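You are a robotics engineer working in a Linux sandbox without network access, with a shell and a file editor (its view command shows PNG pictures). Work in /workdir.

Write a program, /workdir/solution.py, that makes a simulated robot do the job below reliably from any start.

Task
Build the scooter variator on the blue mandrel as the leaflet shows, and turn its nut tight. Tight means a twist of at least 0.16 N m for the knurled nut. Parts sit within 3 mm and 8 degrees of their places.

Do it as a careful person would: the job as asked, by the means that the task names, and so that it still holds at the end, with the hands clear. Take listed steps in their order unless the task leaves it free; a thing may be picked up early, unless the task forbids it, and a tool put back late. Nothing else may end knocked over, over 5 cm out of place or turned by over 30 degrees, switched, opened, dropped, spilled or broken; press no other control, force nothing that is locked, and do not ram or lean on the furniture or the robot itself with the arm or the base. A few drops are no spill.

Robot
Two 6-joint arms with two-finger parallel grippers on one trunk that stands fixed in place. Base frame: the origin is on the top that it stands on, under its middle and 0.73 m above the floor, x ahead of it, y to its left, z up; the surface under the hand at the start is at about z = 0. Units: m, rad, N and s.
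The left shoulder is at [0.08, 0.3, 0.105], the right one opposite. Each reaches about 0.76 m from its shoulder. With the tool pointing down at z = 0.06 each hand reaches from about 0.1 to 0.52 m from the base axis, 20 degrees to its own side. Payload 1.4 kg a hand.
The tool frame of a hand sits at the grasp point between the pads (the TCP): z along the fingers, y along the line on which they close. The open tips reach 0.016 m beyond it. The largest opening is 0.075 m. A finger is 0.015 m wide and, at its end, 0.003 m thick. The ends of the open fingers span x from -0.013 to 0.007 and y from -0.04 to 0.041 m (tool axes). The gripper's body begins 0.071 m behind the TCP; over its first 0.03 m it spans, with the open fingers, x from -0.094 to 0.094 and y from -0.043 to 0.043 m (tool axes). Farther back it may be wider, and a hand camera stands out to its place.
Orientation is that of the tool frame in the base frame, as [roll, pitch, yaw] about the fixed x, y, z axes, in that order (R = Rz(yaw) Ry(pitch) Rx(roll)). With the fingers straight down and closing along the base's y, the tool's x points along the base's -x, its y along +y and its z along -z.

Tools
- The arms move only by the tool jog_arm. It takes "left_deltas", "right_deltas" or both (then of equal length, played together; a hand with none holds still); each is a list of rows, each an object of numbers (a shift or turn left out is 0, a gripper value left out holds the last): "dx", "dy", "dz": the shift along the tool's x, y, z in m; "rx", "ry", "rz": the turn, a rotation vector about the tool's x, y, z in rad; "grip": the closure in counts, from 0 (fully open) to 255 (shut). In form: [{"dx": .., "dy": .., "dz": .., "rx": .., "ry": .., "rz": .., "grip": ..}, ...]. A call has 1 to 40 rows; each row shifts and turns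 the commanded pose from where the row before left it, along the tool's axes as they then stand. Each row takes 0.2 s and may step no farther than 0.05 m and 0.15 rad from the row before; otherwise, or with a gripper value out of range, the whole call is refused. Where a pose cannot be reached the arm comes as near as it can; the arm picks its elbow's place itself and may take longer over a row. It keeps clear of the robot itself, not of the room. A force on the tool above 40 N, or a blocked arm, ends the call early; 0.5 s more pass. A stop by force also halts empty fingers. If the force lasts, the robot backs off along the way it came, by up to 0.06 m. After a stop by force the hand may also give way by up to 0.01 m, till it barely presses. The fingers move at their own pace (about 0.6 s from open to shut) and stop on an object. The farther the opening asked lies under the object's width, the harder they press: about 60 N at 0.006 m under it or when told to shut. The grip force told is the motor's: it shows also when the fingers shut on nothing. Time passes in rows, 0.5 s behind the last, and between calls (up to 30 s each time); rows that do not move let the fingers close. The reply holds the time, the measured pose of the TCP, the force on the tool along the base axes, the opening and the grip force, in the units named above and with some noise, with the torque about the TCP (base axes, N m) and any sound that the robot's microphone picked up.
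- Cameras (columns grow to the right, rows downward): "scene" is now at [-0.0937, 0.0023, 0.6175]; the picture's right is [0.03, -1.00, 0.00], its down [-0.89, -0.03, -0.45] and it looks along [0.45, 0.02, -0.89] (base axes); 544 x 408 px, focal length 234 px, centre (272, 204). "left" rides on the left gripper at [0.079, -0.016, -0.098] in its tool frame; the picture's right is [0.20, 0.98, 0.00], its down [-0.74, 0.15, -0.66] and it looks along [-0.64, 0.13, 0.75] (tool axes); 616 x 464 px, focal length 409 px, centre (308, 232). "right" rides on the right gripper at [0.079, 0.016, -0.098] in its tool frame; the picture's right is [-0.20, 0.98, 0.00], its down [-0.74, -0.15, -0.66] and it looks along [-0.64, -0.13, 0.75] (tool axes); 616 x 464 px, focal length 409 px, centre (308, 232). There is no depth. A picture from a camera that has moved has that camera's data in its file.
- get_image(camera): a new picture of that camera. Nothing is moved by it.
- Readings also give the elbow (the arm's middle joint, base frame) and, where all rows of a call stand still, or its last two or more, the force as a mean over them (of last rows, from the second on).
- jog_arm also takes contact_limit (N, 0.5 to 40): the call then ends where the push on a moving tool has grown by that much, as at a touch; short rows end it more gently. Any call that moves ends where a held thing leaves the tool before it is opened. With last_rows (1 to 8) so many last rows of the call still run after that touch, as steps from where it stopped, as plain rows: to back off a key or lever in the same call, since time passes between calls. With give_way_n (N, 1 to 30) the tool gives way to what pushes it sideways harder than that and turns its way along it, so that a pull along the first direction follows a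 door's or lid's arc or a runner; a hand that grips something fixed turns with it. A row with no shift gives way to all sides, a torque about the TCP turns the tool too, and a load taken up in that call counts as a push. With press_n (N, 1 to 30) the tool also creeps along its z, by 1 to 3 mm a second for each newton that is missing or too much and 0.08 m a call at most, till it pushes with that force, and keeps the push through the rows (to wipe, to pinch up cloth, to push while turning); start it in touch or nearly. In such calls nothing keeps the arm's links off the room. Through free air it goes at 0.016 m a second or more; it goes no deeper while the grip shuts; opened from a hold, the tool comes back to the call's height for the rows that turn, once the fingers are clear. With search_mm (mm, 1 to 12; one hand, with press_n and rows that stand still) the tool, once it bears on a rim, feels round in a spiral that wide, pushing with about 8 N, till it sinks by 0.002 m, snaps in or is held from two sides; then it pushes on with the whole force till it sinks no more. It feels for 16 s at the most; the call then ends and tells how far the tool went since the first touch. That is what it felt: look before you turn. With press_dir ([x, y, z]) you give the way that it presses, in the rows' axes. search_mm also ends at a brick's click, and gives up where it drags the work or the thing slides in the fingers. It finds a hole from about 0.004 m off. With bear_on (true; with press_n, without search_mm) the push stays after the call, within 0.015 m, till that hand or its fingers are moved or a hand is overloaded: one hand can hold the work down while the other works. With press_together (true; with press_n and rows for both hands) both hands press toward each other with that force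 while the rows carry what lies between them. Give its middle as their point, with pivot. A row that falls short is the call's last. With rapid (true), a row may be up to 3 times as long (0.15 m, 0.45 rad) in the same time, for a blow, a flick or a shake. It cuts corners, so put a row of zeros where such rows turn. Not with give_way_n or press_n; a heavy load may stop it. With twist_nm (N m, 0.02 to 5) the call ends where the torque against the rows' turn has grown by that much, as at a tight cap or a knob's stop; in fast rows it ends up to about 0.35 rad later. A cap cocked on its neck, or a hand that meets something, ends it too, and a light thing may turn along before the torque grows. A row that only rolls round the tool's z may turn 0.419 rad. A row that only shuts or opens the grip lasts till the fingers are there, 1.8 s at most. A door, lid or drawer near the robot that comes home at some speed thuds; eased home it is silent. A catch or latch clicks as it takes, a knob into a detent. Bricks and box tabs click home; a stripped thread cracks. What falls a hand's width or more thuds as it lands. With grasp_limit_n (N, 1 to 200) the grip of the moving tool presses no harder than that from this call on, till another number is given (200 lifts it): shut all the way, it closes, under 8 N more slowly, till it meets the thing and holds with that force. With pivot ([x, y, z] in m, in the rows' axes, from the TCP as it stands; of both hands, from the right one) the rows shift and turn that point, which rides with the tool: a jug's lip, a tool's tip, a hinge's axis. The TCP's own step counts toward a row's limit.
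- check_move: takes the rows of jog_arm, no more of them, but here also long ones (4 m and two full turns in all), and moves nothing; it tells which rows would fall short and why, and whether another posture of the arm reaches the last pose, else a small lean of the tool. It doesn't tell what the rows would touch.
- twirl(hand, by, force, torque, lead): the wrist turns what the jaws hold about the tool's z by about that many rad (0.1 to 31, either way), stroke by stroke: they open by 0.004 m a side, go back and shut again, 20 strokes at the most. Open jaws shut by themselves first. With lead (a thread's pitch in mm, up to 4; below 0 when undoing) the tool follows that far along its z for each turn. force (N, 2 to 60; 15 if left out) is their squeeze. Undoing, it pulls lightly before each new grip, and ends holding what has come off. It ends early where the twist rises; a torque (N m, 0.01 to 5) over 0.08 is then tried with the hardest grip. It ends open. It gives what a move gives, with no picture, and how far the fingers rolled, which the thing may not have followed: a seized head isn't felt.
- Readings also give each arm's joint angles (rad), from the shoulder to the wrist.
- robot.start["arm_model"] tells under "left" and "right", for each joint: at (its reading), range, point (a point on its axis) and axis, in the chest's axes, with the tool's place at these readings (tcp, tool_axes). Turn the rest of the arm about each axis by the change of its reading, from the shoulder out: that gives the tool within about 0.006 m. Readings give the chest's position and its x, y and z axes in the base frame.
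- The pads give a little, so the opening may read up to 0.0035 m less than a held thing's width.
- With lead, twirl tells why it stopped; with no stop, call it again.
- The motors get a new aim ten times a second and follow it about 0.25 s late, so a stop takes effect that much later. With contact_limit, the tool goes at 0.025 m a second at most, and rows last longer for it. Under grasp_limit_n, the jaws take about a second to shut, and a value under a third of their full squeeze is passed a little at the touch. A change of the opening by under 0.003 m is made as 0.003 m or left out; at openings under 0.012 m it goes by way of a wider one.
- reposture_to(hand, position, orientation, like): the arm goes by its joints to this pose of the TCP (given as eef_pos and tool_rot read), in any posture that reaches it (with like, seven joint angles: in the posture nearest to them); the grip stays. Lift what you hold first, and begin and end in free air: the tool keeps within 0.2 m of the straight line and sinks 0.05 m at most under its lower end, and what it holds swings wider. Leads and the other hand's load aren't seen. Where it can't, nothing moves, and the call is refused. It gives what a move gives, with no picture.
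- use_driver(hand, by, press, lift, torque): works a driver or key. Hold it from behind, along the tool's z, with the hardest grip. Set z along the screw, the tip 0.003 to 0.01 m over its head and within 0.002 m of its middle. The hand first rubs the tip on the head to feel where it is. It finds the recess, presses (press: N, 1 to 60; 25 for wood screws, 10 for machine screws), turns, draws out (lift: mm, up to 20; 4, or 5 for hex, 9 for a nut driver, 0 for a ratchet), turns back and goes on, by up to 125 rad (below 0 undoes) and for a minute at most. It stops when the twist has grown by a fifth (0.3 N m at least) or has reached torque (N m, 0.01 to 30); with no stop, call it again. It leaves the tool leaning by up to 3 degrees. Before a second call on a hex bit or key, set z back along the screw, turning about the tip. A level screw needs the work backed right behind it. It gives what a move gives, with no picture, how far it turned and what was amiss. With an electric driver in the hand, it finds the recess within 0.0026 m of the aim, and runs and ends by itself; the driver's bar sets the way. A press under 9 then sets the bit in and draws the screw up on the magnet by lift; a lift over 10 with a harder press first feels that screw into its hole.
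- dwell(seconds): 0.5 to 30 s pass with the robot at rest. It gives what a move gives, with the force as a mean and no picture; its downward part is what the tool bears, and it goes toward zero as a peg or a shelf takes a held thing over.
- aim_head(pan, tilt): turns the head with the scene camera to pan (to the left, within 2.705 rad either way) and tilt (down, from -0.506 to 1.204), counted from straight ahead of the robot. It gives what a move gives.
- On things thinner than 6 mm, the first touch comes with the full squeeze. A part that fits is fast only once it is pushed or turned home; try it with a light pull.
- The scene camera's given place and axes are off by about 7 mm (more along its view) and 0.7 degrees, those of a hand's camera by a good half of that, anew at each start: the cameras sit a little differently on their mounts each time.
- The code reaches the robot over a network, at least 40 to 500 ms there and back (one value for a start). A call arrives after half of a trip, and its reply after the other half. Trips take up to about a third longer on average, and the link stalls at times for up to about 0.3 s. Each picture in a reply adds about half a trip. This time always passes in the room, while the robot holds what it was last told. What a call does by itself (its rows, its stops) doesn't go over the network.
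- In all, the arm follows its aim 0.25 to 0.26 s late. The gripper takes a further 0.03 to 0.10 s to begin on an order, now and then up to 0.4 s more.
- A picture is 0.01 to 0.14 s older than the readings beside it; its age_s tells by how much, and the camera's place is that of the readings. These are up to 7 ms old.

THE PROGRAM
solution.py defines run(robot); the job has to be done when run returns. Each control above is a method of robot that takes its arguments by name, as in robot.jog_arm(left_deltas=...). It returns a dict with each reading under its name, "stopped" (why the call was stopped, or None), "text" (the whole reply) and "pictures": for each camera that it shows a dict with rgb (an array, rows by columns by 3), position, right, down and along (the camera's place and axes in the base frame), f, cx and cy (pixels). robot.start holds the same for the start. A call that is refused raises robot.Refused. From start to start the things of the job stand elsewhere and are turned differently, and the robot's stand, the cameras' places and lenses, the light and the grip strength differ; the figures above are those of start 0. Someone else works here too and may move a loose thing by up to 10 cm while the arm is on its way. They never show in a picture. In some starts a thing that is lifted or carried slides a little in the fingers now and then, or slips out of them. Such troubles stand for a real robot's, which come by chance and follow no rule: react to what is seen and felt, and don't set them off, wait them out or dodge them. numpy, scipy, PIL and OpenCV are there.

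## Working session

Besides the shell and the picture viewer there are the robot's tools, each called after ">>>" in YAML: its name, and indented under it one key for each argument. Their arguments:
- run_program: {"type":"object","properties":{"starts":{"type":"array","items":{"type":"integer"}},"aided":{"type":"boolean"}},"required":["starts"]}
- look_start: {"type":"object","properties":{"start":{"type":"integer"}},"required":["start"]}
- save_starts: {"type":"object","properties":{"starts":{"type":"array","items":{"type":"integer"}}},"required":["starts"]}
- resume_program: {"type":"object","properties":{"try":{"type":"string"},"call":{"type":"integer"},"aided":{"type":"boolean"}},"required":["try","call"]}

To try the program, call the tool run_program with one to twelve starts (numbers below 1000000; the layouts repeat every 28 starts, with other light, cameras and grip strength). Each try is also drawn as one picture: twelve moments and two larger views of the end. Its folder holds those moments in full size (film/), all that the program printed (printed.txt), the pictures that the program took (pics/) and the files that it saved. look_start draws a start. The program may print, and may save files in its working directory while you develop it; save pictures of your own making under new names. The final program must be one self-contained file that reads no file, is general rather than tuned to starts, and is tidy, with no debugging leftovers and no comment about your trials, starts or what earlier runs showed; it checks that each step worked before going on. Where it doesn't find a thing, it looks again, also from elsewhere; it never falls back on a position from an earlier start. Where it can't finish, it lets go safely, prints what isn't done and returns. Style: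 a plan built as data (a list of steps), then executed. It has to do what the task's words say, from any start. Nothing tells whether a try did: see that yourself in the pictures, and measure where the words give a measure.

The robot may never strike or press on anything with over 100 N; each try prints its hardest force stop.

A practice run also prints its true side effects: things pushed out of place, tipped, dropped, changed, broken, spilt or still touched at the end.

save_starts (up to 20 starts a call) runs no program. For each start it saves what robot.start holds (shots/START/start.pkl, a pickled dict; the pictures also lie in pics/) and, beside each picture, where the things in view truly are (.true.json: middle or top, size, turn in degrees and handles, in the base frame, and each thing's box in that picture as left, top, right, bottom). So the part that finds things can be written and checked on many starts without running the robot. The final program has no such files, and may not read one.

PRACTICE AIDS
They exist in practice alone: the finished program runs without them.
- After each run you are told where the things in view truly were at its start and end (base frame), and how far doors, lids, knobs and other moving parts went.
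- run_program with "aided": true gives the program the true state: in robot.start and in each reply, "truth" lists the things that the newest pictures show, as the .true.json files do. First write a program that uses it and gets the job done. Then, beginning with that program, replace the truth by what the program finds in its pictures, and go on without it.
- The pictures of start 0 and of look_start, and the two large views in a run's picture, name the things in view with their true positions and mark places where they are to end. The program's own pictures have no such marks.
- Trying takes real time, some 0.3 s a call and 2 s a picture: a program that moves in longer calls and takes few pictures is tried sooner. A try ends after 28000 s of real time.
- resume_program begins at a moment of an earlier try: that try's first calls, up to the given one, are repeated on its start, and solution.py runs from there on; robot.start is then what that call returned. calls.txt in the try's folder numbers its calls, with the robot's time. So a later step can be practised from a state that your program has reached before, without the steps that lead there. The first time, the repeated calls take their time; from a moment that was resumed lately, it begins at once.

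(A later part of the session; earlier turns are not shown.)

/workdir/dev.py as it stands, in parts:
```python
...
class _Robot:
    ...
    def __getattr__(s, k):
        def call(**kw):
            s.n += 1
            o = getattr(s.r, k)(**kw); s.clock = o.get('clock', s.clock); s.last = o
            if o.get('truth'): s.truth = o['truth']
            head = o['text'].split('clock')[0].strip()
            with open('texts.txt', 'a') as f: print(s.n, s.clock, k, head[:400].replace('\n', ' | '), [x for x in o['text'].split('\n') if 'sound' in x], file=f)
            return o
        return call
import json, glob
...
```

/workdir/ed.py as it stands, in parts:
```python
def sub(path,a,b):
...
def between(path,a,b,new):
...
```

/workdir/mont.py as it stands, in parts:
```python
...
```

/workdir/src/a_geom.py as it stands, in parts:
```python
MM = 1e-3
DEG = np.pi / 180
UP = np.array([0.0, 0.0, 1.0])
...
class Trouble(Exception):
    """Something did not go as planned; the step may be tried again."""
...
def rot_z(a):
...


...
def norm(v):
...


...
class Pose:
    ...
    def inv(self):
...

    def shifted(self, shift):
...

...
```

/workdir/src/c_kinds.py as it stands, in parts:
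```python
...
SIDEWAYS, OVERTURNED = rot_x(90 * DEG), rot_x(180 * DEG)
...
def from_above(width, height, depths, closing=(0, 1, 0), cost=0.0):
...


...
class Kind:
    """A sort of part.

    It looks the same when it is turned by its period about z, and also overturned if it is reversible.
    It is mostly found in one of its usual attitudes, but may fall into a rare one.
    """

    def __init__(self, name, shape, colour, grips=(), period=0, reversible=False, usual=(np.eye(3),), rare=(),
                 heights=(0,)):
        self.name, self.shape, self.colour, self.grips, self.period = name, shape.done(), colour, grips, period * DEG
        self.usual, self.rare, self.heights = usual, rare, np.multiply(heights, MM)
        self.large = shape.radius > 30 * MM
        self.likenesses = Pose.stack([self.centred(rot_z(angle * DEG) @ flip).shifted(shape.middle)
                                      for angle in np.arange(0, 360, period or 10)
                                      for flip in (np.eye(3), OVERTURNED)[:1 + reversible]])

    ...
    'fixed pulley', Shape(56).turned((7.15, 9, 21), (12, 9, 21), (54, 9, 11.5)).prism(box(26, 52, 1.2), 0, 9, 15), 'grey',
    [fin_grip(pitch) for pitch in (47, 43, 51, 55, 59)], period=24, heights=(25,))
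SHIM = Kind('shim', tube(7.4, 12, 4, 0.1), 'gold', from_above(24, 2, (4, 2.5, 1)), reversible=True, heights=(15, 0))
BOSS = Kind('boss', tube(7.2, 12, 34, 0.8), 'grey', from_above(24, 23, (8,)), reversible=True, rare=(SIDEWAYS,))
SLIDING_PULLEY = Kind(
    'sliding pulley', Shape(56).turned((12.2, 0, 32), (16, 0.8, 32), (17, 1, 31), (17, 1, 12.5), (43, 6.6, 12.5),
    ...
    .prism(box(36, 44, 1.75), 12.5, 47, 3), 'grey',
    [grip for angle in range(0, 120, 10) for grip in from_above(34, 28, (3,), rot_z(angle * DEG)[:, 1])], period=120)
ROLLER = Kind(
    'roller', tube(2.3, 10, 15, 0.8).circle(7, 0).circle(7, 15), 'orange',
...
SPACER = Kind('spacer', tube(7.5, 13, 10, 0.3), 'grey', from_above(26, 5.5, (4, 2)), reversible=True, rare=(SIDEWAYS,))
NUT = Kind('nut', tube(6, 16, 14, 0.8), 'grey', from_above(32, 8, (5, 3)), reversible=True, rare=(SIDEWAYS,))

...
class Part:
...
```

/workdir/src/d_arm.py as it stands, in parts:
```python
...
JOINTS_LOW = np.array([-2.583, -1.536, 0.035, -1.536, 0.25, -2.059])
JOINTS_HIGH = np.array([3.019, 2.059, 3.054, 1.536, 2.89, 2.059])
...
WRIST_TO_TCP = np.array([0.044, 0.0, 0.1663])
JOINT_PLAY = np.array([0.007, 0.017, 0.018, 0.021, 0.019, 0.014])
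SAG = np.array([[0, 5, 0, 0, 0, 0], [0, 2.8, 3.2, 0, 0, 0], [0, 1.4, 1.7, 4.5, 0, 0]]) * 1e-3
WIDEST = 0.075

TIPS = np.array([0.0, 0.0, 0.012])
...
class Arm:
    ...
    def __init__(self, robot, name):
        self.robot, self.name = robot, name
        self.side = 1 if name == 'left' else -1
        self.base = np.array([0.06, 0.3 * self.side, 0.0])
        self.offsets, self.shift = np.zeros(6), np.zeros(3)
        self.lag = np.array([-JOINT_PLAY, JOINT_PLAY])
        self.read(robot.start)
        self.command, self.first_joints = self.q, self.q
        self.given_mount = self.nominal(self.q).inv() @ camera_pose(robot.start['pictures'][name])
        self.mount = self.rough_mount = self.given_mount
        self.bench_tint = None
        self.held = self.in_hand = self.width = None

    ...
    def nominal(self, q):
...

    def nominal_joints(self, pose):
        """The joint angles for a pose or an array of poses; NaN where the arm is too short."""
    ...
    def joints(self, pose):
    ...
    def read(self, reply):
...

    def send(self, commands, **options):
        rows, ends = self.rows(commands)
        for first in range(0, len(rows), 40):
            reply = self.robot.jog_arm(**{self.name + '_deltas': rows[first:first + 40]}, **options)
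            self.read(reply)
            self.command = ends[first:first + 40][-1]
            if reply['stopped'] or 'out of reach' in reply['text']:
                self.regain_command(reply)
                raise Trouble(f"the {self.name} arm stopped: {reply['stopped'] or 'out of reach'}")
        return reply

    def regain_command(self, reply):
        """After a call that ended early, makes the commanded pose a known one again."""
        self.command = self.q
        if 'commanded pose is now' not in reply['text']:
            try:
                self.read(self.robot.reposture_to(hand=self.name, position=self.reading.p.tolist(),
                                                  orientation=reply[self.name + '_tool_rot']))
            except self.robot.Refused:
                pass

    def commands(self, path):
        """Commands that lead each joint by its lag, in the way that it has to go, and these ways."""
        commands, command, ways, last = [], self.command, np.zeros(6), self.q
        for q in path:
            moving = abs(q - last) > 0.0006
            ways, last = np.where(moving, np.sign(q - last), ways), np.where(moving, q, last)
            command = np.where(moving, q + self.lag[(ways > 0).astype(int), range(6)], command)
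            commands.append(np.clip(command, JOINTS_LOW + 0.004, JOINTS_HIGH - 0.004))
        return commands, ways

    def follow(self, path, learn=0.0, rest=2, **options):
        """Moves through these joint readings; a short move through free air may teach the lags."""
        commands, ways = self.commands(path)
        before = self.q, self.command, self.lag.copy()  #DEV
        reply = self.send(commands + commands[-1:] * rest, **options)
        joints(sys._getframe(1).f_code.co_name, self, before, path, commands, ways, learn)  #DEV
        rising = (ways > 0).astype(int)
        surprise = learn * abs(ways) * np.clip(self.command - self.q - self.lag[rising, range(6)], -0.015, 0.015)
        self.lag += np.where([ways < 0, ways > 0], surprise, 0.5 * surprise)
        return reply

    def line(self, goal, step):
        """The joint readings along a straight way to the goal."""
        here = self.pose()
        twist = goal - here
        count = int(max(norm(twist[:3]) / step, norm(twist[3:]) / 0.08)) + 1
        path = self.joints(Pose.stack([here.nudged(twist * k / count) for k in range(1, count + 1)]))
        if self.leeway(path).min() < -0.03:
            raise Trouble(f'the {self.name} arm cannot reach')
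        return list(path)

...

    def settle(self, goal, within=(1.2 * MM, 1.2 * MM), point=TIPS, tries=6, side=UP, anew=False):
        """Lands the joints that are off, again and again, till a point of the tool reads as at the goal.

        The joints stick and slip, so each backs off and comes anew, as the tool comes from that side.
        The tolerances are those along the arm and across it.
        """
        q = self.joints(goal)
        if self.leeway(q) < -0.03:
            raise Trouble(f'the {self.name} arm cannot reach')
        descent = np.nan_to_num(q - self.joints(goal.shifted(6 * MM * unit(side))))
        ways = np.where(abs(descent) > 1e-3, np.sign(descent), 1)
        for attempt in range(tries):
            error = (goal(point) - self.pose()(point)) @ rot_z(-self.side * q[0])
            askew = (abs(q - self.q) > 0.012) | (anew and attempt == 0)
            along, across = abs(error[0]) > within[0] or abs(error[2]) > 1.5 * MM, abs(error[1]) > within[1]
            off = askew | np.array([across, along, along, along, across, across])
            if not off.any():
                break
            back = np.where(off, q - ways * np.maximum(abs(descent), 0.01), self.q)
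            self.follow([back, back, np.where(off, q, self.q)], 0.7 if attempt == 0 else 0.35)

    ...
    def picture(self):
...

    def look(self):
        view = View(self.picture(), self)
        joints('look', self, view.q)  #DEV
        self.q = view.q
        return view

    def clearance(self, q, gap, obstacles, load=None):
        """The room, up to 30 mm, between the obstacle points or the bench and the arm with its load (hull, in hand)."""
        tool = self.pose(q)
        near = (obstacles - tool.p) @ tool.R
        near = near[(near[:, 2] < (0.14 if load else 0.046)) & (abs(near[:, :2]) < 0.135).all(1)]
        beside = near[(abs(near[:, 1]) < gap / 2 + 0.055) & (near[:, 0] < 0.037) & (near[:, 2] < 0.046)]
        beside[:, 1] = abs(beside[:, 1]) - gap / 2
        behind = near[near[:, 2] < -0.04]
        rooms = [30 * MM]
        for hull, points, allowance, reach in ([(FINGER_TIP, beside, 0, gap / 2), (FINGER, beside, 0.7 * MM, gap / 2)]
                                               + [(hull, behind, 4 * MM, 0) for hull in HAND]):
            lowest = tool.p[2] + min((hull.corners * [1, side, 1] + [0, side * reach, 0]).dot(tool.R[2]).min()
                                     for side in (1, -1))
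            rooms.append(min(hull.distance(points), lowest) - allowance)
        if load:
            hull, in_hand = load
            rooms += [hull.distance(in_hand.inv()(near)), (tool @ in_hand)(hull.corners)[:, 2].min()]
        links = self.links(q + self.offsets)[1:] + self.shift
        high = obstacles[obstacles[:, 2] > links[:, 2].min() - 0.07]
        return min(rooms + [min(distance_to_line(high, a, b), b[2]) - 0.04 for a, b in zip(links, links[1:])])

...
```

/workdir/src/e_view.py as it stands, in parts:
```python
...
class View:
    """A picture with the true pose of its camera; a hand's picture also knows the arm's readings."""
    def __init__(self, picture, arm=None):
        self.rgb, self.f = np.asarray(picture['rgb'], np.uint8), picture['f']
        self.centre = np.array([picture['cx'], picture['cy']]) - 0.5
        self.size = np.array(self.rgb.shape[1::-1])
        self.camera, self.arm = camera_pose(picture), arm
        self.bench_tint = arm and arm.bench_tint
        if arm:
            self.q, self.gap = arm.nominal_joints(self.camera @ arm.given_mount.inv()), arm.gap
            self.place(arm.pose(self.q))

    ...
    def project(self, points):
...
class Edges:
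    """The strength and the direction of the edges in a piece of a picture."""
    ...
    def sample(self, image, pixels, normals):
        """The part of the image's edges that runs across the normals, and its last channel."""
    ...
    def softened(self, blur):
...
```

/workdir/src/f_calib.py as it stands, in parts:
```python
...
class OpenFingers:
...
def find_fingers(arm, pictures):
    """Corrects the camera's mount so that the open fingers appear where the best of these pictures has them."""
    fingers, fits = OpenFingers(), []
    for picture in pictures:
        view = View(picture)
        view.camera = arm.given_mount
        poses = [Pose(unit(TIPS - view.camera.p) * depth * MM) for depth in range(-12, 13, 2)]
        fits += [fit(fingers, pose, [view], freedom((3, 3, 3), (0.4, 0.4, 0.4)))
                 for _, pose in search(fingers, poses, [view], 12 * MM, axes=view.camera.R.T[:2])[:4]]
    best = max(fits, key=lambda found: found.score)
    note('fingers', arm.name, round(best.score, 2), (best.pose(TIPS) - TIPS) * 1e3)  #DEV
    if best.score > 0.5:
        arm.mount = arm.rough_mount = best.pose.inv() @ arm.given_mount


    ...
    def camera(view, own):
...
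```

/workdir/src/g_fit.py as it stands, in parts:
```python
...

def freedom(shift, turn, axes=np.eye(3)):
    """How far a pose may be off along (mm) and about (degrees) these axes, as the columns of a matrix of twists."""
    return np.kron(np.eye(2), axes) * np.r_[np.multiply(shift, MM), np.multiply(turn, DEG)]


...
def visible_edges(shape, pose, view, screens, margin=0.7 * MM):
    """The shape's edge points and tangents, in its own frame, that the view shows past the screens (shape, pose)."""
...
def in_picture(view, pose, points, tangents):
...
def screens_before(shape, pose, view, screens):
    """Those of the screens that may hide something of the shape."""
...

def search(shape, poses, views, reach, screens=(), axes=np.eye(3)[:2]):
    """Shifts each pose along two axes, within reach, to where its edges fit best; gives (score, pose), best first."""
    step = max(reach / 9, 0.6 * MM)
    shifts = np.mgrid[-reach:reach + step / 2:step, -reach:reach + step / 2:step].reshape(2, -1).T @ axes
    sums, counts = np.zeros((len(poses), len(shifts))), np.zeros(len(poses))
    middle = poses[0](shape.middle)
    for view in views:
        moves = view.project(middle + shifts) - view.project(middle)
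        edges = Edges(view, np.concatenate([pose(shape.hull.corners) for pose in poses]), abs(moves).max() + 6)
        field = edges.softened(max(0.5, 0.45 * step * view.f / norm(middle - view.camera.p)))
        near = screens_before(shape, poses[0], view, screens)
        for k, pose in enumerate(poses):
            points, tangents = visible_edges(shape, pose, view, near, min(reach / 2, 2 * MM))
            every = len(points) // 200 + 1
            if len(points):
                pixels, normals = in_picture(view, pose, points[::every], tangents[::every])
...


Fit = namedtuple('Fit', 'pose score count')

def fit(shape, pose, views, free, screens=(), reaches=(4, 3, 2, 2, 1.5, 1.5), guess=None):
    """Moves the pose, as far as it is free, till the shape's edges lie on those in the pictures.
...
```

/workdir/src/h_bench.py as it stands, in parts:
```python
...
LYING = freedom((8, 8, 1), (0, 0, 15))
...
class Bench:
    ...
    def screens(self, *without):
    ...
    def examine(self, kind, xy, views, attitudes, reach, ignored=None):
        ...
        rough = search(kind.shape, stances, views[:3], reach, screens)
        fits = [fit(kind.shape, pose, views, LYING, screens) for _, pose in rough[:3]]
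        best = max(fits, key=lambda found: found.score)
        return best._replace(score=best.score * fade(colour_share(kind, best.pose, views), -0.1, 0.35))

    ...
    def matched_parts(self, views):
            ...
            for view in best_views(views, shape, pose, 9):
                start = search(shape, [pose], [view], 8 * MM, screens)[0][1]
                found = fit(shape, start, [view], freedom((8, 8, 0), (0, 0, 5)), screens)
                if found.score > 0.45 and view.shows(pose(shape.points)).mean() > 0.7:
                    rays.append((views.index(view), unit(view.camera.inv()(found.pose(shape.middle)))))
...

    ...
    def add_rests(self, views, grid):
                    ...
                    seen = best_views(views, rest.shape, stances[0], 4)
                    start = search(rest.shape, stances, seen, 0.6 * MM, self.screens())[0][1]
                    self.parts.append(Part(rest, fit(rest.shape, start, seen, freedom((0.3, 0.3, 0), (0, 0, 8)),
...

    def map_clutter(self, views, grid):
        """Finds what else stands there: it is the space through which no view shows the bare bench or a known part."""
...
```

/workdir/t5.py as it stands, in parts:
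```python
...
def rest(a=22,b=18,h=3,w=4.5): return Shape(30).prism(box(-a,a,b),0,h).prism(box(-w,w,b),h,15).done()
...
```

View /workdir/v/m.png

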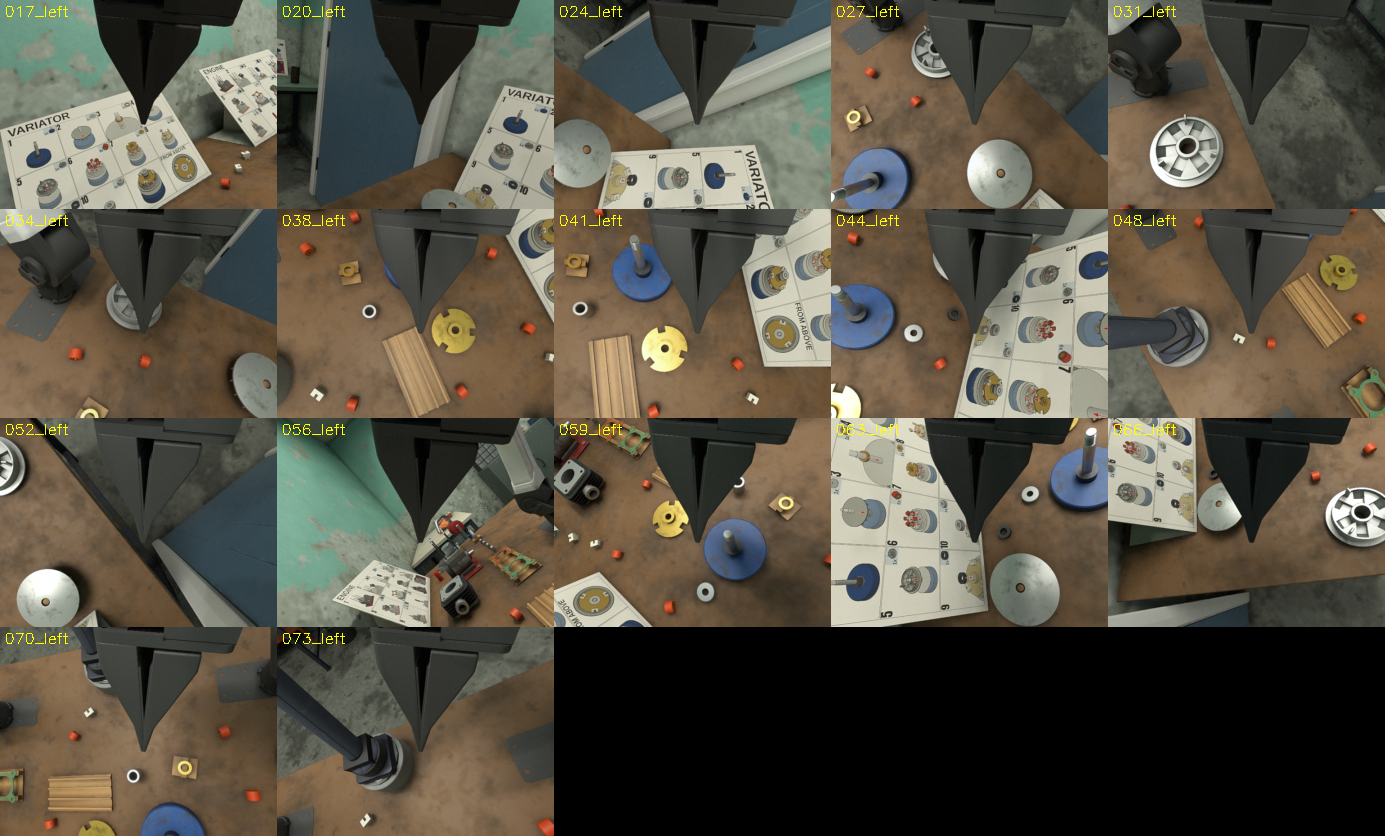

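```bash
cd /workdir; python - <<'E'
import cv2,numpy as np
a=cv2.imread('runs/008_start5/pics/044_left.png')[::-1,::-1]; b=cv2.imread('runs/008_start5/pics/041_left.png')[::-1,::-1]
a=np.rot90(a[60:464,270:616],1);b=np.rot90(b[60:360,430:616],1)
a=cv2.resize(a,None,fx=2.2,fy=2.2,interpolation=cv2.INTER_CUBIC);b=cv2.resize(b,None,fx=2.9,fy=2.9,interpolation=cv2.INTER_CUBIC)
o=np.zeros((a.shape[0]+b.shape[0],max(a.shape[1],b.shape[1]),3),np.uint8);o[:a.shape[0],:a.shape[1]]=a;o[a.shape[0]:,:b.shape[1]]=b
cv2.imwrite('v/m.png',o)
E
```

```text
(no output)
```

View /workdir/v/m.png

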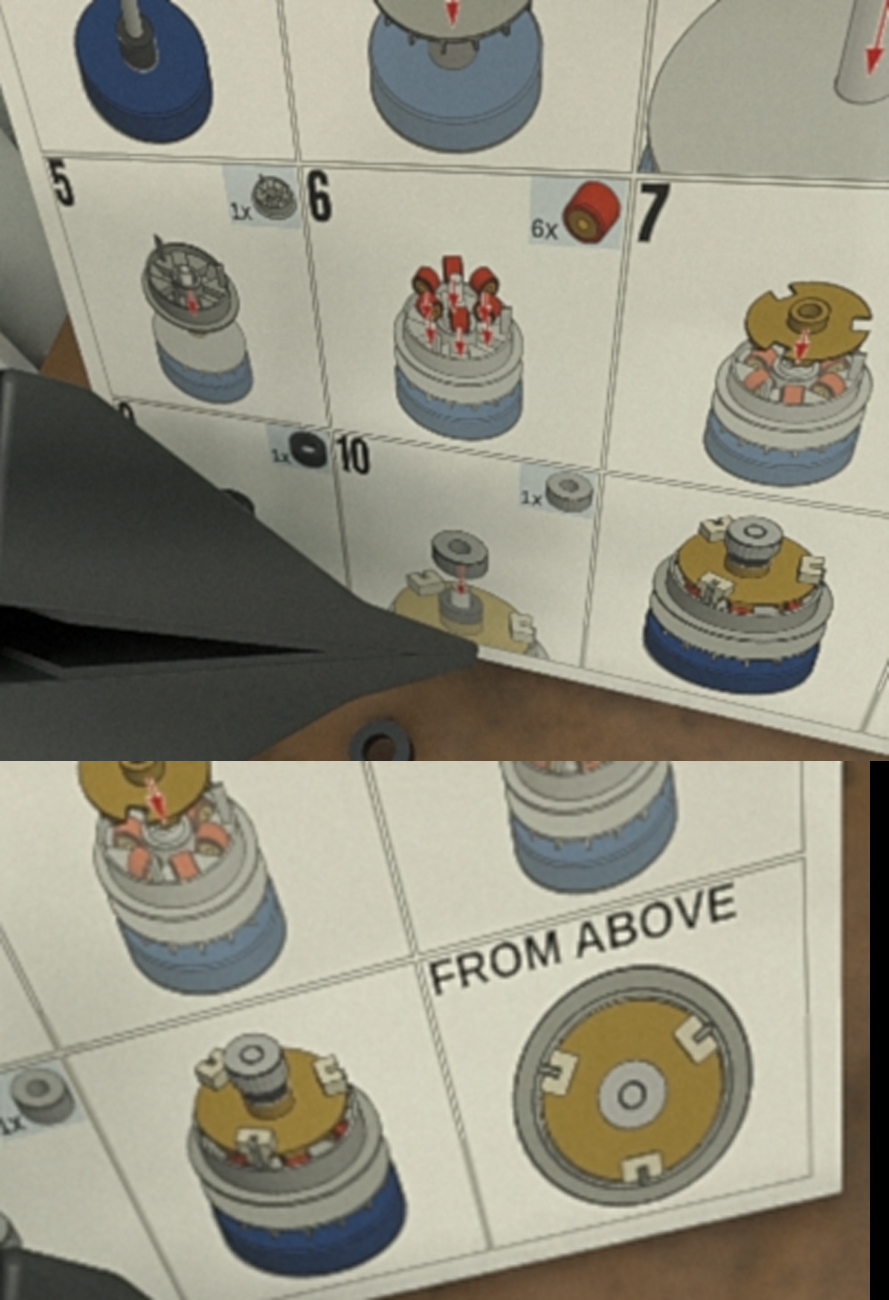

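```bash
cd /workdir; for k in 17 22; do echo == $k; grep -v "truth\| part \|hold\|at grip\|gap" runs/013_start$k/notes.txt | sed -n '/put on the sliding/,$p' | cut -c1-130 | head -48; done; tail -4 runs/013_start17/notes.txt; tail -5 runs/013_start22/notes.txt
```

```text
== 17
[133 229] ===== 4 put on the sliding pulley
[133 229] plan sliding pulley 0 0.36 0.0 [-0.6 -0.6  2.5  1.1  1.9  1.5] [ 0.5  0.1  1.9  0.8  1.5 -0. ]
[138 234] stack  0.57 401 [-0.9  0.5  0.7 -0.6  0.5 -0. ]
[156 272] aim [-1.2  0.2  0.3] 0.8
[159 276] aim [0.2 0.2 0.5] 0.2
[160 278] lower 69 [ 1.  -0.2  1.   0.5  2.4  5.6] [8.9, -3.4, 2.4]
[161 280] lower 59 [ 0.5 -0.4  0.3 -1.3  0.1 -2.4] [8.5, -3.9, 2.5]
[162 282] lower 49 [ 1.  -0.1  0.2  2.3  0.3  0.6] [9.8, -3.8, 1.5]
[163 284] lower 39 [-0.5 -0.8  0.9 -2.4  2.9  3.5] [10.4, -3.7, 1.9]
[164 285] lower 29 [ 1.9 -0.5  2.  -1.6 -7.8 -3. ] [9.0, -3.6, 1.8]
[165 287] lower 19 [ 1.2 -1.9  2.1 -2.9 -1.3 -1.8] [-0.1, 1.2, 1.9]
[166 289] lower 9 [ 1.2 -0.6  3.2  1.6  0.7  0.3] [0.7, 2.2, 2.6]
[168 293] lower 9 [ 2.   1.  -0.9  2.8 -4.8  6.6] [7.2, -4.2, 0.6]
[169 294] lower 0 [ 0.6 -0.3  1.7 -4.8 -2.4 -0.1] [-0.2, -0.3, 1.8]
[172 297] stack  0.39 314 [ 0.4  1.   0.6 -0.3  1.1  0. ]
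[172 297] seated sliding pulley 0.55 678 [ 0.6 -0.6 -0.3 -0.3 -0.5 -0.3]
[173 300] ===== 5 put in roller 1 of 6
[173 300] plan roller 0 0.64 0.005 [ 1.   0.3  1.9  1.1  1.6 -0.2] [ 0.5  0.   1.9  0.7  1.3 -0.5]
[198 346] stack  0.51 927 [-0.7 -1.5 -1.  -0.7  0.8 -0. ]
[198 346] aim [-0.7  0.3 -1. ] 0.7
[199 348] nest 2 [ 0.9  0.5  0.6 -4.9 -0.7  0.7]
[203 352] stack  0.51 935 [-0.2 -0.6  0.5 -0.8  0.3  2.9]
[203 352] seated roller 0.38 123 [-0.5 -0.1 -0.9 -0.3  0.5  4.3]
[204 354] ===== 6 put in roller 2 of 6
[204 354] plan roller 0 0.7 0.003 [-0.2  0.1  2.1  0.9  1.5  1. ] [0.5 0.3 1.6 1.1 1.6 0.5]
[226 399] stack  0.6 830 [ 0.3 -1.8 -0.4 -0.2  1.  -0.4]
[226 399] aim [-0.   1.1 -0.7] 0.7
[229 403] stack  0.59 835 [ 0.1 -1.6 -0.6 -0.2  1.  -0.1]
[229 403] aim [-0.1  0.9 -0. ] 0.5
[233 409] stack  0.59 828 [-0.2 -0.8 -0.2 -0.2  1.   0.1]
[233 409] aim [ 0.2  1.4 -0.6] 0.2
[236 413] stack  0.59 835 [ 0.1 -0.6 -0.4 -0.2  0.9 -0. ]
[236 413] aim [ 0.3  1.  -2.4] 0.3
[239 417] stack  0.58 837 [ 0.2 -0.4 -0.2 -0.2  0.9 -0.1]
[239 417] aim [0.3 0.9 0.7] 0.4
[240 420] nest 5 [ 1.5  0.2  0.3 -0.9 -2.   1.7]
[244 423] stack  0.55 1025 [ 0.3 -0.4  0.7 -0.4  0.7 -0.3]
[244 423] seated roller 0.43 130 [ 0.1 -0.4 -0.2 -0.4  0.7  0.2]
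[245 426] ===== 7 put in roller 3 of 6
[245 426] plan roller 0 0.67 0.003 [ 0.9  0.7  1.4  1.1  1.5 -0.5] [0.5 0.3 1.5 1.1 1.6 0.5]
[277 481] stack  0.45 1327 [ 1.2  2.5 -1.  -0.   0.5  0.4]
[277 481] aim [-0.6  2.7 -1.2] 0.4
[279 484] stack  0.46 1310 [ 0.6  2.2 -1.  -0.4  0.2 -0.3]
[279 484] aim [-0.8 -0.6 -0.3] 0.5
[281 486] stack  0.46 1326 [ 0.5  1.3 -1.3 -0.5  0.2 -0.1]
[281 486] aim [ 0.4 -1.1  0.4] 0.7
[284 490] stack  0.47 1333 [ 0.5  1.2 -1.3 -0.4  0.1  0.2]
[284 490] aim [ 0.3 -0.5  0.3] 0.2
== 22
[147 213] ===== 4 put on the sliding pulley
[147 213] plan sliding pulley 63 0.3 0.0 [ 0.1 -0.7  2.6  1.   1.1 -1. ] [0.7 0.2 1.8 0.7 1.5 0. ]
[152 218] stack  0.43 282 [-0.4 -0.1  0.7 -0.3  0.3 -0. ]
[169 241] aim [-0.4  2.   0.9] 0.7
[172 244] aim [ 0.2  1.6 -0.4] 0.2
[174 246] aim [0.  1.3 0.5] 0.1
[176 248] aim [0.3 1.4 0.3] 0.2
[178 250] aim [0.4 1.2 0.3] 0.3
[179 252] lower 69 [ 1.5  1.6  0.3  5.6 -1.8  3.8] [7.8, -7.5, 1.5]
[180 253] lower 59 [-0.4 -0.5 -0.5 -1.   1.3 -0.2] [6.7, -7.5, 1.8]
[181 254] lower 49 [-0.   1.2 -0.   4.3  0.6  2.3] [7.7, -7.0, 1.3]
[182 256] lower 39 [-1.  -0.7  0.4 -3.5  6.1 -5.2] [7.4, -6.8, 2.0]
[183 257] lower 29 [ -0.4  -0.2   6.7  -8.3 -13.6  -0.7] [5.6, -5.2, 1.0]
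[185 261] lower 29 [ 1.   0.3  1.8 -3.  -4.9  3.3] [7.1, -7.6, -0.2]
[186 262] lower 19 [ 0.5 -0.1  2.9 -0.3 -4.6  1.3] [-1.0, -0.2, 2.7]
[187 264] lower 9 [ 0.4 -0.   2.3  1.  -3.2 -0.7] [-0.7, 0.1, 1.1]
[188 266] lower 0 [ 0.5 -0.3  2.2 -3.  -2.3  2.3] [0.0, 0.2, 1.7]
[191 268] stack  0.33 316 [ 0.1  0.9  1.1  0.1  0.5 -0. ]
[191 268] seated sliding pulley 0.5 625 [ 0.9 -0.9 -0.4 -0.6  0.   0.3]
[192 270] ===== 5 put in roller 1 of 6
[192 270] plan roller 1 0.74 0.003 [ 0.6  0.1  2.1  0.9  1.4 -1. ] [0.7 0.5 1.4 1.  1.7 0.5]
[213 302] stack  0.47 960 [ 0.8  0.8  0.6 -0.4  0.2  0. ]
[213 302] aim [ 0.1  1.3 -0. ] 0.7
[217 307] stack  0.47 954 [ 0.4  0.6  0.6 -0.4  0.1 -0. ]
[217 307] aim [-0.1  0.5  0. ] 0.1
[218 310] nest 2 [ 0.9  0.2  4.6 -6.2 -2.3 -3.9]
[223 314] stack  0.48 957 [ 0.1  0.4  0.5 -0.4  0.2  0. ]
[223 314] aim [-0.   0.4 -1.2] 0.2
[224 317] nest 2 [ 0.2  0.3  0.9 -1.2 -2.2 -3.1]
[228 320] stack  0.46 933 [ 0.4  0.4  0.  -0.1  0.2  1.3]
[228 320] seated roller 0.33 116 [-0.2 -0.4 -0.6 -1.6  0.3  4.4]
[229 322] ===== 6 put in roller 2 of 6
[229 322] plan roller 1 0.73 0.003 [ 1.4  0.2  2.   1.   1.6 -1.3] [ 0.8  0.5  1.4  1.   1.4 -0.5]
[252 357] stack  0.39 1117 [-1.5 -2.1  0.  -0.3  0.5  0.4]
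[252 357] aim [ 0.4 -0.9  0.8] 0.5
[255 360] stack  0.4 1103 [-1.4 -1.7 -0.2 -0.2  0.5  0.3]
[255 360] aim [0.7 1.9 0.6] 0.4
[258 364] stack  0.39 1077 [-0.9 -1.2  0.1 -0.2  0.5 -0.1]
[258 364] aim [-0.4  3.   0.2] 0.6
[263 371] stack  0.4 1066 [-0.7 -0.5  0.1 -0.2  0.4  0.1]
[263 371] aim [-0.4  2.6 -2. ] 0.3
[267 376] stack  0.41 1081 [-0.4 -0.8  0.  -0.2  0.5 -0. ]
[267 376] aim [-0.3  2.8 -0.4] 0.5
[268 378] nest 2 [ 1.9  0.2  5.1 -2.  -3.8  0.4]
[273 383] stack  0.43 1095 [-0.2 -0.3 -0.4 -0.4  0.6  0.9]
[273 383] aim [ 1.   2.9 -0.6] 1.0
[276 386] stack  0.43 1107 [ 0.1 -0.1  0.2 -0.3  0.5  0.1]
[276 386] aim [-0.1  3.1  0.8] 0.7
[477 814] aim [-0.6 -0.5  2.4] 0.8
[478 816] nest 0 [-0.4 -1.6  2.7 -6.1 -4.9  2.1]
[482 820] stack  0.2 1579 [-0.2  5.8 -3.9  0.4  0.3  2. ]
[482 820] cpu 49 real 1233 MB 140
[386 524] ===== 8 put in roller 4 of 6
[386 524] plan roller 0 0.8 0.005 [ 1.4  0.7  1.4  0.9  1.4 -0.5] [ 0.6  0.2  1.8  0.8  1.2 -0.6]
[393 535] part roller 0.28 254 [-1.2 -4.1  2.   0.1  0.3  2.1]
[393 535]    truth [-2.5 -4.7  1.1] tilt 0 90.4 yaw 66.0 67.0
[393 535] cpu 28 real 758 MB 138
```

```bash
cd /workdir; python mont.py runs/013_start22/ov/0393_part.jpg runs/013_start17/ov/0482_stack.jpg $(ls runs/013_start17/ov/*stack.jpg | tail -3 | head -2) runs/013_start22/ov/0228_seated.jpg runs/013_start17/ov/0203_stack.jpg -c 3 -s 1.1
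```

```text
(no output)
```

View /workdir/v/m.png

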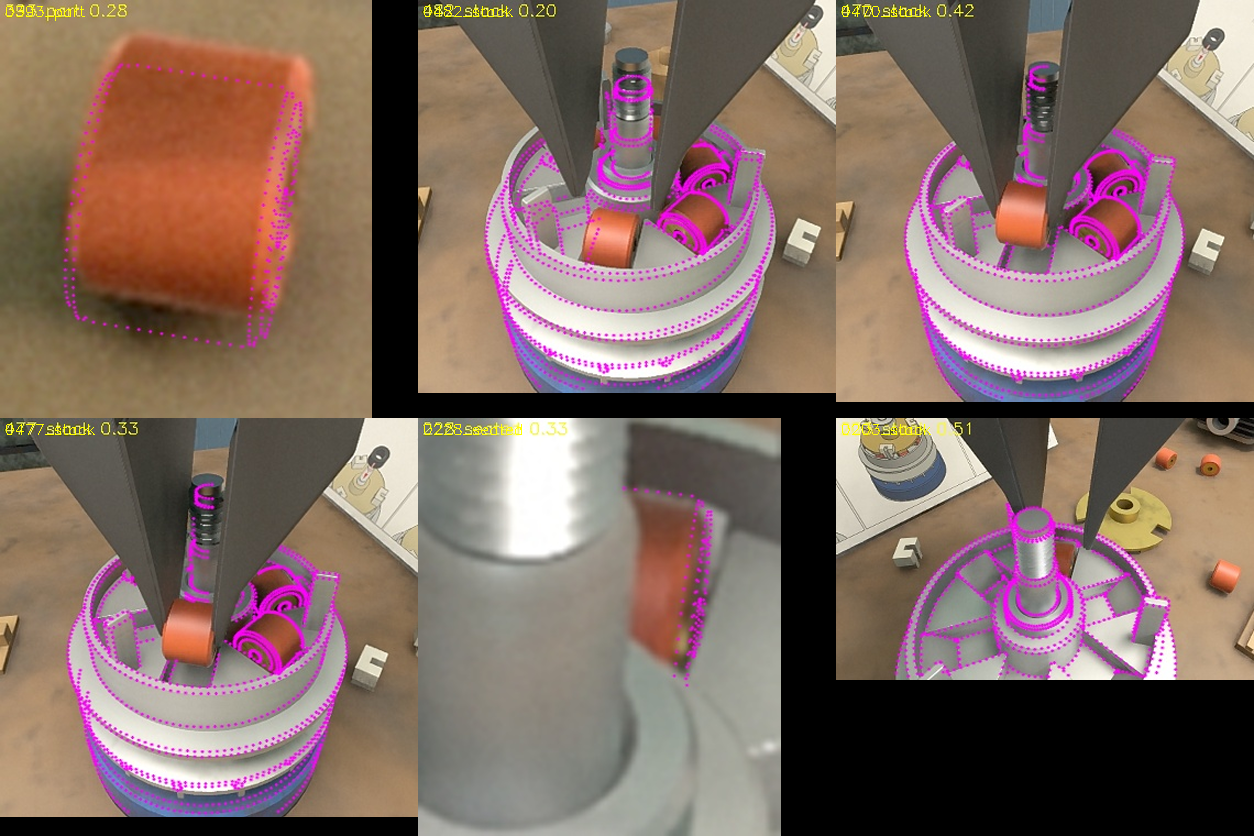

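```bash
cd /workdir; cat ed.py; python - <<'E'
from ed import *
f='src/e_view.py'
sub(f,"self.q, self.gap = arm.nominal_joints(self.camera @ arm.given_mount.inv()), arm.gap","self.q, self.gap = arm.q, arm.gap")
f='src/d_arm.py'
between(f,"    def look(self):","    def clearance(",'''    def look(self):
        return View(self.picture(), self)

''')
sub(f,"SAG = np","STIFFNESS = np.array([80, 80, 80, 10, 10, 10])\nSAG = np")
sub(f,"        self.command, self.first_joints = self.q, self.q\n","        self.command, self.first_joints, self.carried = self.q, self.q, np.zeros(6)\n")
between(f,"    def send(self","    def line(self",'''    def send(self, commands, **options):
        """Plays the commands; a stop that was asked for by an option is told in the reply, any other is a trouble."""
        rows, ends = self.rows(commands)
        for first in range(0, len(rows), 40):
            reply = self.robot.jog_arm(**{self.name + '_deltas': rows[first:first + 40]}, **options)
            self.read(reply)
            self.command = ends[first:first + 40][-1]
            if reply['stopped'] or 'out of reach' in reply['text']:
                self.regain_command(reply)
                if 'amount asked' in (reply['stopped'] or ''):
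                    break
                raise Trouble(f"the {self.name} arm stopped: {reply['stopped'] or 'out of reach'}")
        if self.held and not self.is_holding():
            raise Trouble(f'the {self.held.kind.name} has slipped out')
        return reply

    def regain_command(self, reply):
        """After a call that ended early, makes the commanded pose a known one again."""
        self.command, self.carried = self.q, np.zeros(6)
        if 'commanded pose is now' not in reply['text']:
            try:
                self.read(self.robot.reposture_to(hand=self.name, position=self.reading.p.tolist(),
                                                  orientation=reply[self.name + '_tool_rot']))
            except self.robot.Refused:
                pass

    def is_holding(self):
        return self.width - 5 * MM < self.gap < self.width + 4 * MM

    def burden(self, q):
        """How much farther the soft joints must be told to go to bear the held part."""
        if not self.held:
            return np.zeros(6)
        middle = self.in_hand(self.held.kind.shape.middle)
        slopes = np.array([self.nominal(q + step)(middle)[2] for step in 1e-4 * np.eye(6)]) - self.nominal(q)(middle)[2]
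        return self.held.kind.weight * slopes / 1e-4 / STIFFNESS

    def commands(self, path):
        """Commands that lead each joint by its lag, in the way that it has to go, and these ways."""
        commands, command, ways, last = [], self.command - self.carried, np.zeros(6), self.q
        for q in path:
            moving = abs(q - last) > 0.0006
            ways, last = np.where(moving, np.sign(q - last), ways), np.where(moving, q, last)
            command = np.where(moving, q + self.lag[(ways > 0).astype(int), range(6)], command)
            commands.append(np.clip(command + self.burden(q), JOINTS_LOW + 0.004, JOINTS_HIGH - 0.004))
        return commands, ways

    def follow(self, path, learn=0.0, rest=2, **options):
        """Moves through these joint readings; a short move through free air may teach the lags."""
        commands, ways = self.commands(path)
        before = self.q, self.command, self.lag.copy()  #DEV
        self.carried = self.burden(path[-1])
        reply = self.send(commands + commands[-1:] * rest, **options)
        joints(sys._getframe(1).f_code.co_name, self, before, path, commands, ways, learn, self.carried)  #DEV
        lag = self.command - self.carried - self.q
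        surprise = learn * abs(ways) * np.clip(lag - self.lag[(ways > 0).astype(int), range(6)], -0.012, 0.012)
        self.lag = np.clip(self.lag + np.where([ways < 0, ways > 0], surprise, 0.5 * surprise),
                           USUAL_LAG - 0.018, USUAL_LAG + 0.018)
        return reply

''')
sub(f,"JOINT_PLAY = np.array([0.007, 0.017, 0.018, 0.021, 0.019, 0.014])\n","JOINT_PLAY = np.array([0.007, 0.017, 0.018, 0.021, 0.019, 0.014])\nUSUAL_LAG = np.array([[-8, -26, -23, -23, -15, -12], [6, 17, 15, 21, 16, 13]]) * 1e-3\n")
sub(f,"self.lag = np.array([-JOINT_PLAY, JOINT_PLAY])","self.lag = USUAL_LAG")
sub(f,"def settle(self, goal, within=(1.2 * MM, 1.2 * MM), point=TIPS, tries=6, side=UP, anew=False):","def settle(self, goal, within=(1.2 * MM, 1.2 * MM), point=TIPS, tries=6, side=UP, anew=False, learn=0.4):")
sub(f,"np.where(off, q, self.q)], 0.7 if attempt == 0 else 0.35)","np.where(off, q, self.q)], learn)")
f='src/c_kinds.py'
sub(f,"""    It is mostly found in one of its usual attitudes, but may fall into a rare one.
""","""    It is mostly found in one of its usual attitudes, but may fall into a rare one.
    It lies at one of its heights (mm), and weighs about so many newtons.
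""")
sub(f,"heights=(0,)):","heights=(0,), weight=0.2):")
sub(f,"self.usual, self.rare, self.heights = usual, rare, np.multiply(heights, MM)","self.usual, self.rare, self.heights, self.weight = usual, rare, np.multiply(heights, MM), weight")
sub(f,"period=24, heights=(25,))","period=24, heights=(25, 0), weight=2.9)")
sub(f,"reversible=True, rare=(SIDEWAYS,))\nSLIDING","reversible=True, rare=(SIDEWAYS,),\n            weight=0.7)\nSLIDING")
sub(f,"rot_z(angle * DEG)[:, 1])], period=120)\nROLLER","rot_z(angle * DEG)[:, 1])], period=120,\n    weight=2.8)\nROLLER")
sub(f,"rot_z(angle * DEG)[:, 1])], period=120)\nSLIDE","rot_z(angle * DEG)[:, 1])], period=120,\n    weight=1.0)\nSLIDE")
sub(f,"from_above(32, 8, (5, 3)), reversible=True, rare=(SIDEWAYS,))","from_above(32, 8, (5, 3)), reversible=True, rare=(SIDEWAYS,), weight=0.6)")
f='src/g_fit.py'
between(f,"def search(","Fit = namedtuple",'''def search(shape, poses, views, reach, screens=(), axes=LEVEL):
    """Shifts the poses along two axes, within reach, to where their edges fit well; gives these poses, the best first."""
    step = np.clip(reach / 9, 0.6 * MM, max(1.2 * MM, shape.radius / 12))
    line = step * np.arange(-round(reach / step), round(reach / step) + 1)
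    shifts = np.array(list(itertools.product(line, line))) @ axes
    sums, counts = np.zeros((len(poses), len(shifts))), np.zeros(len(poses))
    middle = poses[0](shape.middle)
    for view in views:
        moves = view.project(middle + shifts) - view.project(middle)
        edges = Edges(view, np.concatenate([pose(shape.hull.corners) for pose in poses]), abs(moves).max() + 6)
        field = edges.softened(max(0.5, 0.45 * step * view.f / norm(middle - view.camera.p)))
        near, outlined = screens_before(shape, poses[0], view, screens), None
        for k, pose in enumerate(poses):
            if outlined is None or norm(pose.p - outlined.p) > 5 * MM or (pose.R * outlined.R).sum() < 2.985:
                outlined, (points, tangents) = pose, visible_edges(shape, pose, view, near, min(reach / 2, 2 * MM))
            every = len(points) // 300 + 1
            if len(points):
                pixels, normals = in_picture(view, pose, points[::every], tangents[::every])
                sums[k] += every * edges.sample(field, pixels[:, None] + moves, normals)[0].sum(0)
                counts[k] += len(points)
    scores = sums / (counts + 0.3 * counts.max() + 1)[:, None]
    peaks = scores == ndimage.maximum_filter(scores.reshape(-1, len(line), len(line)), (1, 5, 5)).reshape(scores.shape)
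    return [poses[k].shifted(shifts[j]) for k, j in np.argwhere(peaks)[np.argsort(-scores[peaks])[:8]]]


''')
sub(f,"def freedom(","LEVEL = np.eye(3)[:2]\n\n\ndef freedom(")
open(f,'a').write('''

def locate(shape, poses, views, reach, free, screens=(), axes=LEVEL, count=4, **options):
    """The best of the fits that begin at the likeliest shifts of these poses."""
    return max((fit(shape, pose, views, free, screens, **options)
                for pose in search(shape, poses, views, reach, screens, axes)[:count]), key=lambda found: found.score)
''')
f='src/f_calib.py'
between(f,"        fits += [fit(fingers","    best = max(",'''        fits.append(locate(fingers, poses, [view], 12 * MM, freedom((3, 3, 3), (0.4, 0.4, 0.4)), axes=view.camera.R.T[:2]))
''')
f='src/h_bench.py'
sub(f,"fits = [fit(kind.shape, pose, views, LYING, screens) for _, pose in rough[:3]]","fits = [fit(kind.shape, pose, views, LYING, screens) for pose in rough[:3]]")
sub(f,"""                start = search(shape, [pose], [view], 8 * MM, screens)[0][1]
                found = fit(shape, start, [view], freedom((8, 8, 0), (0, 0, 5)), screens)
""","""                found = locate(shape, [pose], [view], 8 * MM, freedom((8, 8, 0), (0, 0, 5)), screens, count=2)
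""")
between(f,"                    start = search(rest.shape","    def map_clutter",'''                    found = locate(rest.shape, stances, seen, 0.6 * MM, freedom((0.3, 0.3, 0), (0, 0, 8)), self.screens())
                    self.parts.append(Part(rest, found.pose))

''')
sub('dev.py',"""            head = o['text'].split('clock')[0].strip()
            with open('texts.txt', 'a') as f: print(s.n, s.clock, k, head[:400].replace('\\n', ' | '), [x for x in o['text'].split('\\n') if 'sound' in x], file=f)""",
"""            tail = o['text'].split('head pan')[-1].split('\\n', 1)[-1].strip() if 'head pan' in o['text'] else o['text'][:80]
            with open('texts.txt', 'a') as f: print(s.n, s.clock, k, tail[:400].replace('\\n', ' | '), [x for x in o['text'].split('\\n') if 'sound' in x or 'heard' in x] or '', file=f)""")
E
grep -n "search(" src/*.py | cut -c1-150; cat t10.py t11.py
```

```text
def sub(path,a,b):
    path='/workdir/src/'+path+'.py';s=open(path).read();assert s.count(a)==1,(path,a,s.count(a));open(path,'w').write(s.replace(a,b))
def between(path,a,b,new):
    path='/workdir/src/'+path+'.py';s=open(path).read();assert s.count(a)==1,(path,a,s.count(a));i=s.index(a);j=s.index(b,i+1) if b else len(s);open(path,'w').write(s[:i]+new+s[j:])
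src/f_calib.py:28:                 for _, pose in search(fingers, poses, [view], 12 * MM, axes=view.camera.R.T[:2])[:4]]
src/g_fit.py:34:def search(shape, poses, views, reach, screens=(), axes=np.eye(3)[:2]):
src/h_bench.py:96:        rough = search(kind.shape, stances, views[:3], reach, screens)
src/h_bench.py:141:                start = search(shape, [pose], [view], 8 * MM, screens)[0][1]
src/h_bench.py:161:                    start = search(rest.shape, stances, seen, 0.6 * MM, self.screens())[0][1]
src/k_job.py:85:        start = search(shape, [level.turned(turn, part.middle) for turn in turns], [view], 6 * MM, screens)[0][1]
src/k_job.py:111:            for _, pose in search(shape, poses, [view], 5 * MM, screens, view.tool.R.T[::2])[:3]:
src/k_job.py:123:        start = search(group, [base @ spin(turn * DEG) for turn in (0, -3, 3, -6, 6)[:1 + 4 * turning]],
src/k_job.py:446:        start = search(NUT.shape, [self.above(seat, height * MM) for height in range(-2, 18, 2)], [view], 0.6 * MM, screens)[0][1]
exec(open('off.py').read())
_n=note;note=lambda *a:0
for k in map(int,sys.argv[1:]):
    arms,views,m=cal2(k);scene=views[-1];views=views[:-1];B=Bench();grid=Grid((-.05,m[1]-.45),(.72,.85),.002)
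    st=pickle.load(open(f'shots/{k}/start.pkl','rb'))['pictures'];note=print
    for a in arms: a.rough_mount=a.given_mount;find_fingers(a,[st[a.name]])
    note=lambda *a:0
    M=np.load(f'runs/008_start{k}/m.npy');M=np.c_[M,np.nan*M[:,0]];n0=calibrate(arms,views,M);B.take_stock(views,grid)
    n1=calibrate(arms,views,np.r_[M,B.matched_parts(views)]);B.refit(views);B.take_stock(views,grid);B.add_rests(views,grid)
    B.map_clutter(views,Grid((-.1,m[1]-.55),(.8,1.05),.006))
    for a in arms: a.bench_tint=next((v.bench_tint for v in views if v.arm is a),None)
    dump(f'cache/{k}',(arms,B));E=[]
    for t in truth(k):
        if t['name'] in KEY:
            ps=B.all(KIND[KEY[t['name']]]);E.append(min((p.middle-t['centre'] for p in ps),key=norm) if ps else np.full(3,np.nan))
    E=np.array(E)*1e3
    print(k,n0,n1,B.missing(),'err',E.mean(0),E.std(0),'tip',(arms[0].mount@arms[0].rough_mount.inv())(TIPS)*1e3-TIPS*1e3,'shift',arms[0].shift*1e3,[round(p.pose.p[2]*1e3,1) for p in B.all(RACK)],len(B.ground),flush=True)
exec(open('off.py').read())
np.set_printoptions(precision=0,suppress=True,linewidth=200)
ORDER=[FIXED_PULLEY,SHIM,BOSS,SLIDING_PULLEY]+[ROLLER]*6+[RAMP_PLATE]+[SLIDE]*3+[SPACER,NUT]
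def stage(J,part):
    f=part.kind is not FIXED_PULLEY and J.staging_plan(part)
    if not f: return False
    arm,plan,goal=f;out.append(f'STAGE {part.kind.name[:3]} {arm.name[0]} g{part.kind.grips.index(plan.grip)} {plan.cost:.1f} s{plan.place.spare*1e3:.0f}')
    part.pose=part.kind.settled(plan.place.tool@plan.grip.tool.inv());part.staged=True;return True
Job.stage=stage
for k in map(int,sys.argv[1:]):
    arms,B=undump(f'cache/{k}.pkl');J=object.__new__(Job);J.bench=B;J.arms=J.left,J.right=arms;J.begin();t0=time.time()
    out=[]
    for p in B.parts: p.staged=False
    for kind in ORDER:
        try:
            part,plan=J.prepare(kind);part.pose=plan.place.tool@plan.grip.tool.inv()
            if plan.cost>1 or part.staged: out.append(f'{kind.name[:3]} g{kind.grips.index(plan.grip)} {plan.cost:.1f} s{plan.place.spare*1e3:.0f}')
        except Trouble as t:
            part=B.all(kind,False)[0];out.append(f'{kind.name[:3]} NONE');part.pose=J.seats(kind)[0]
        part.fitted=True
    print(k,f'r{norm(J.mandrel.pose.p-J.left.base):.2f}',round(time.time()-t0),' | '.join(out),flush=True)Traceback (most recent call last):
  File "<stdin>", line 3, in <module>
  File "/workdir/ed.py", line 2, in sub
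    path='/workdir/src/'+path+'.py';s=open(path).read();assert s.count(a)==1,(path,a,s.count(a));open(path,'w').write(s.replace(a,b))
                                      ~~~~^^^^^^
FileNotFoundError: [Errno 2] No such file or directory: '/workdir/src/src/e_view.py.py'
```

```bash
cd /workdir; cat > ed.py <<'E'
import os
def _p(path): return path if path.endswith('.py') else '/workdir/src/'+path+'.py'
def sub(path,a,b):
    path=_p(path);s=open(path).read();assert s.count(a)==1,(path,a,s.count(a));open(path,'w').write(s.replace(a,b))
def between(path,a,b,new):
    path=_p(path);s=open(path).read();assert s.count(a)==1,(path,a,s.count(a));i=s.index(a);j=s.index(b,i+1) if b else len(s);open(path,'w').write(s[:i]+new+s[j:])
E
git init -q . 2>/dev/null; printf 'runs\nshots\ncache\nv\nstart*\n__pycache__\n' > .gitignore; git add -A >/dev/null 2>&1; git commit -qm "before view fix" 2>&1 | tail -1; d=$(ls -td /tmp/bash_jobs.$UID/* | sed -n 2p); ls $d
```

```text
bash: line 167: git: command not found
pid
rc
stderr
stdout
waiter
```

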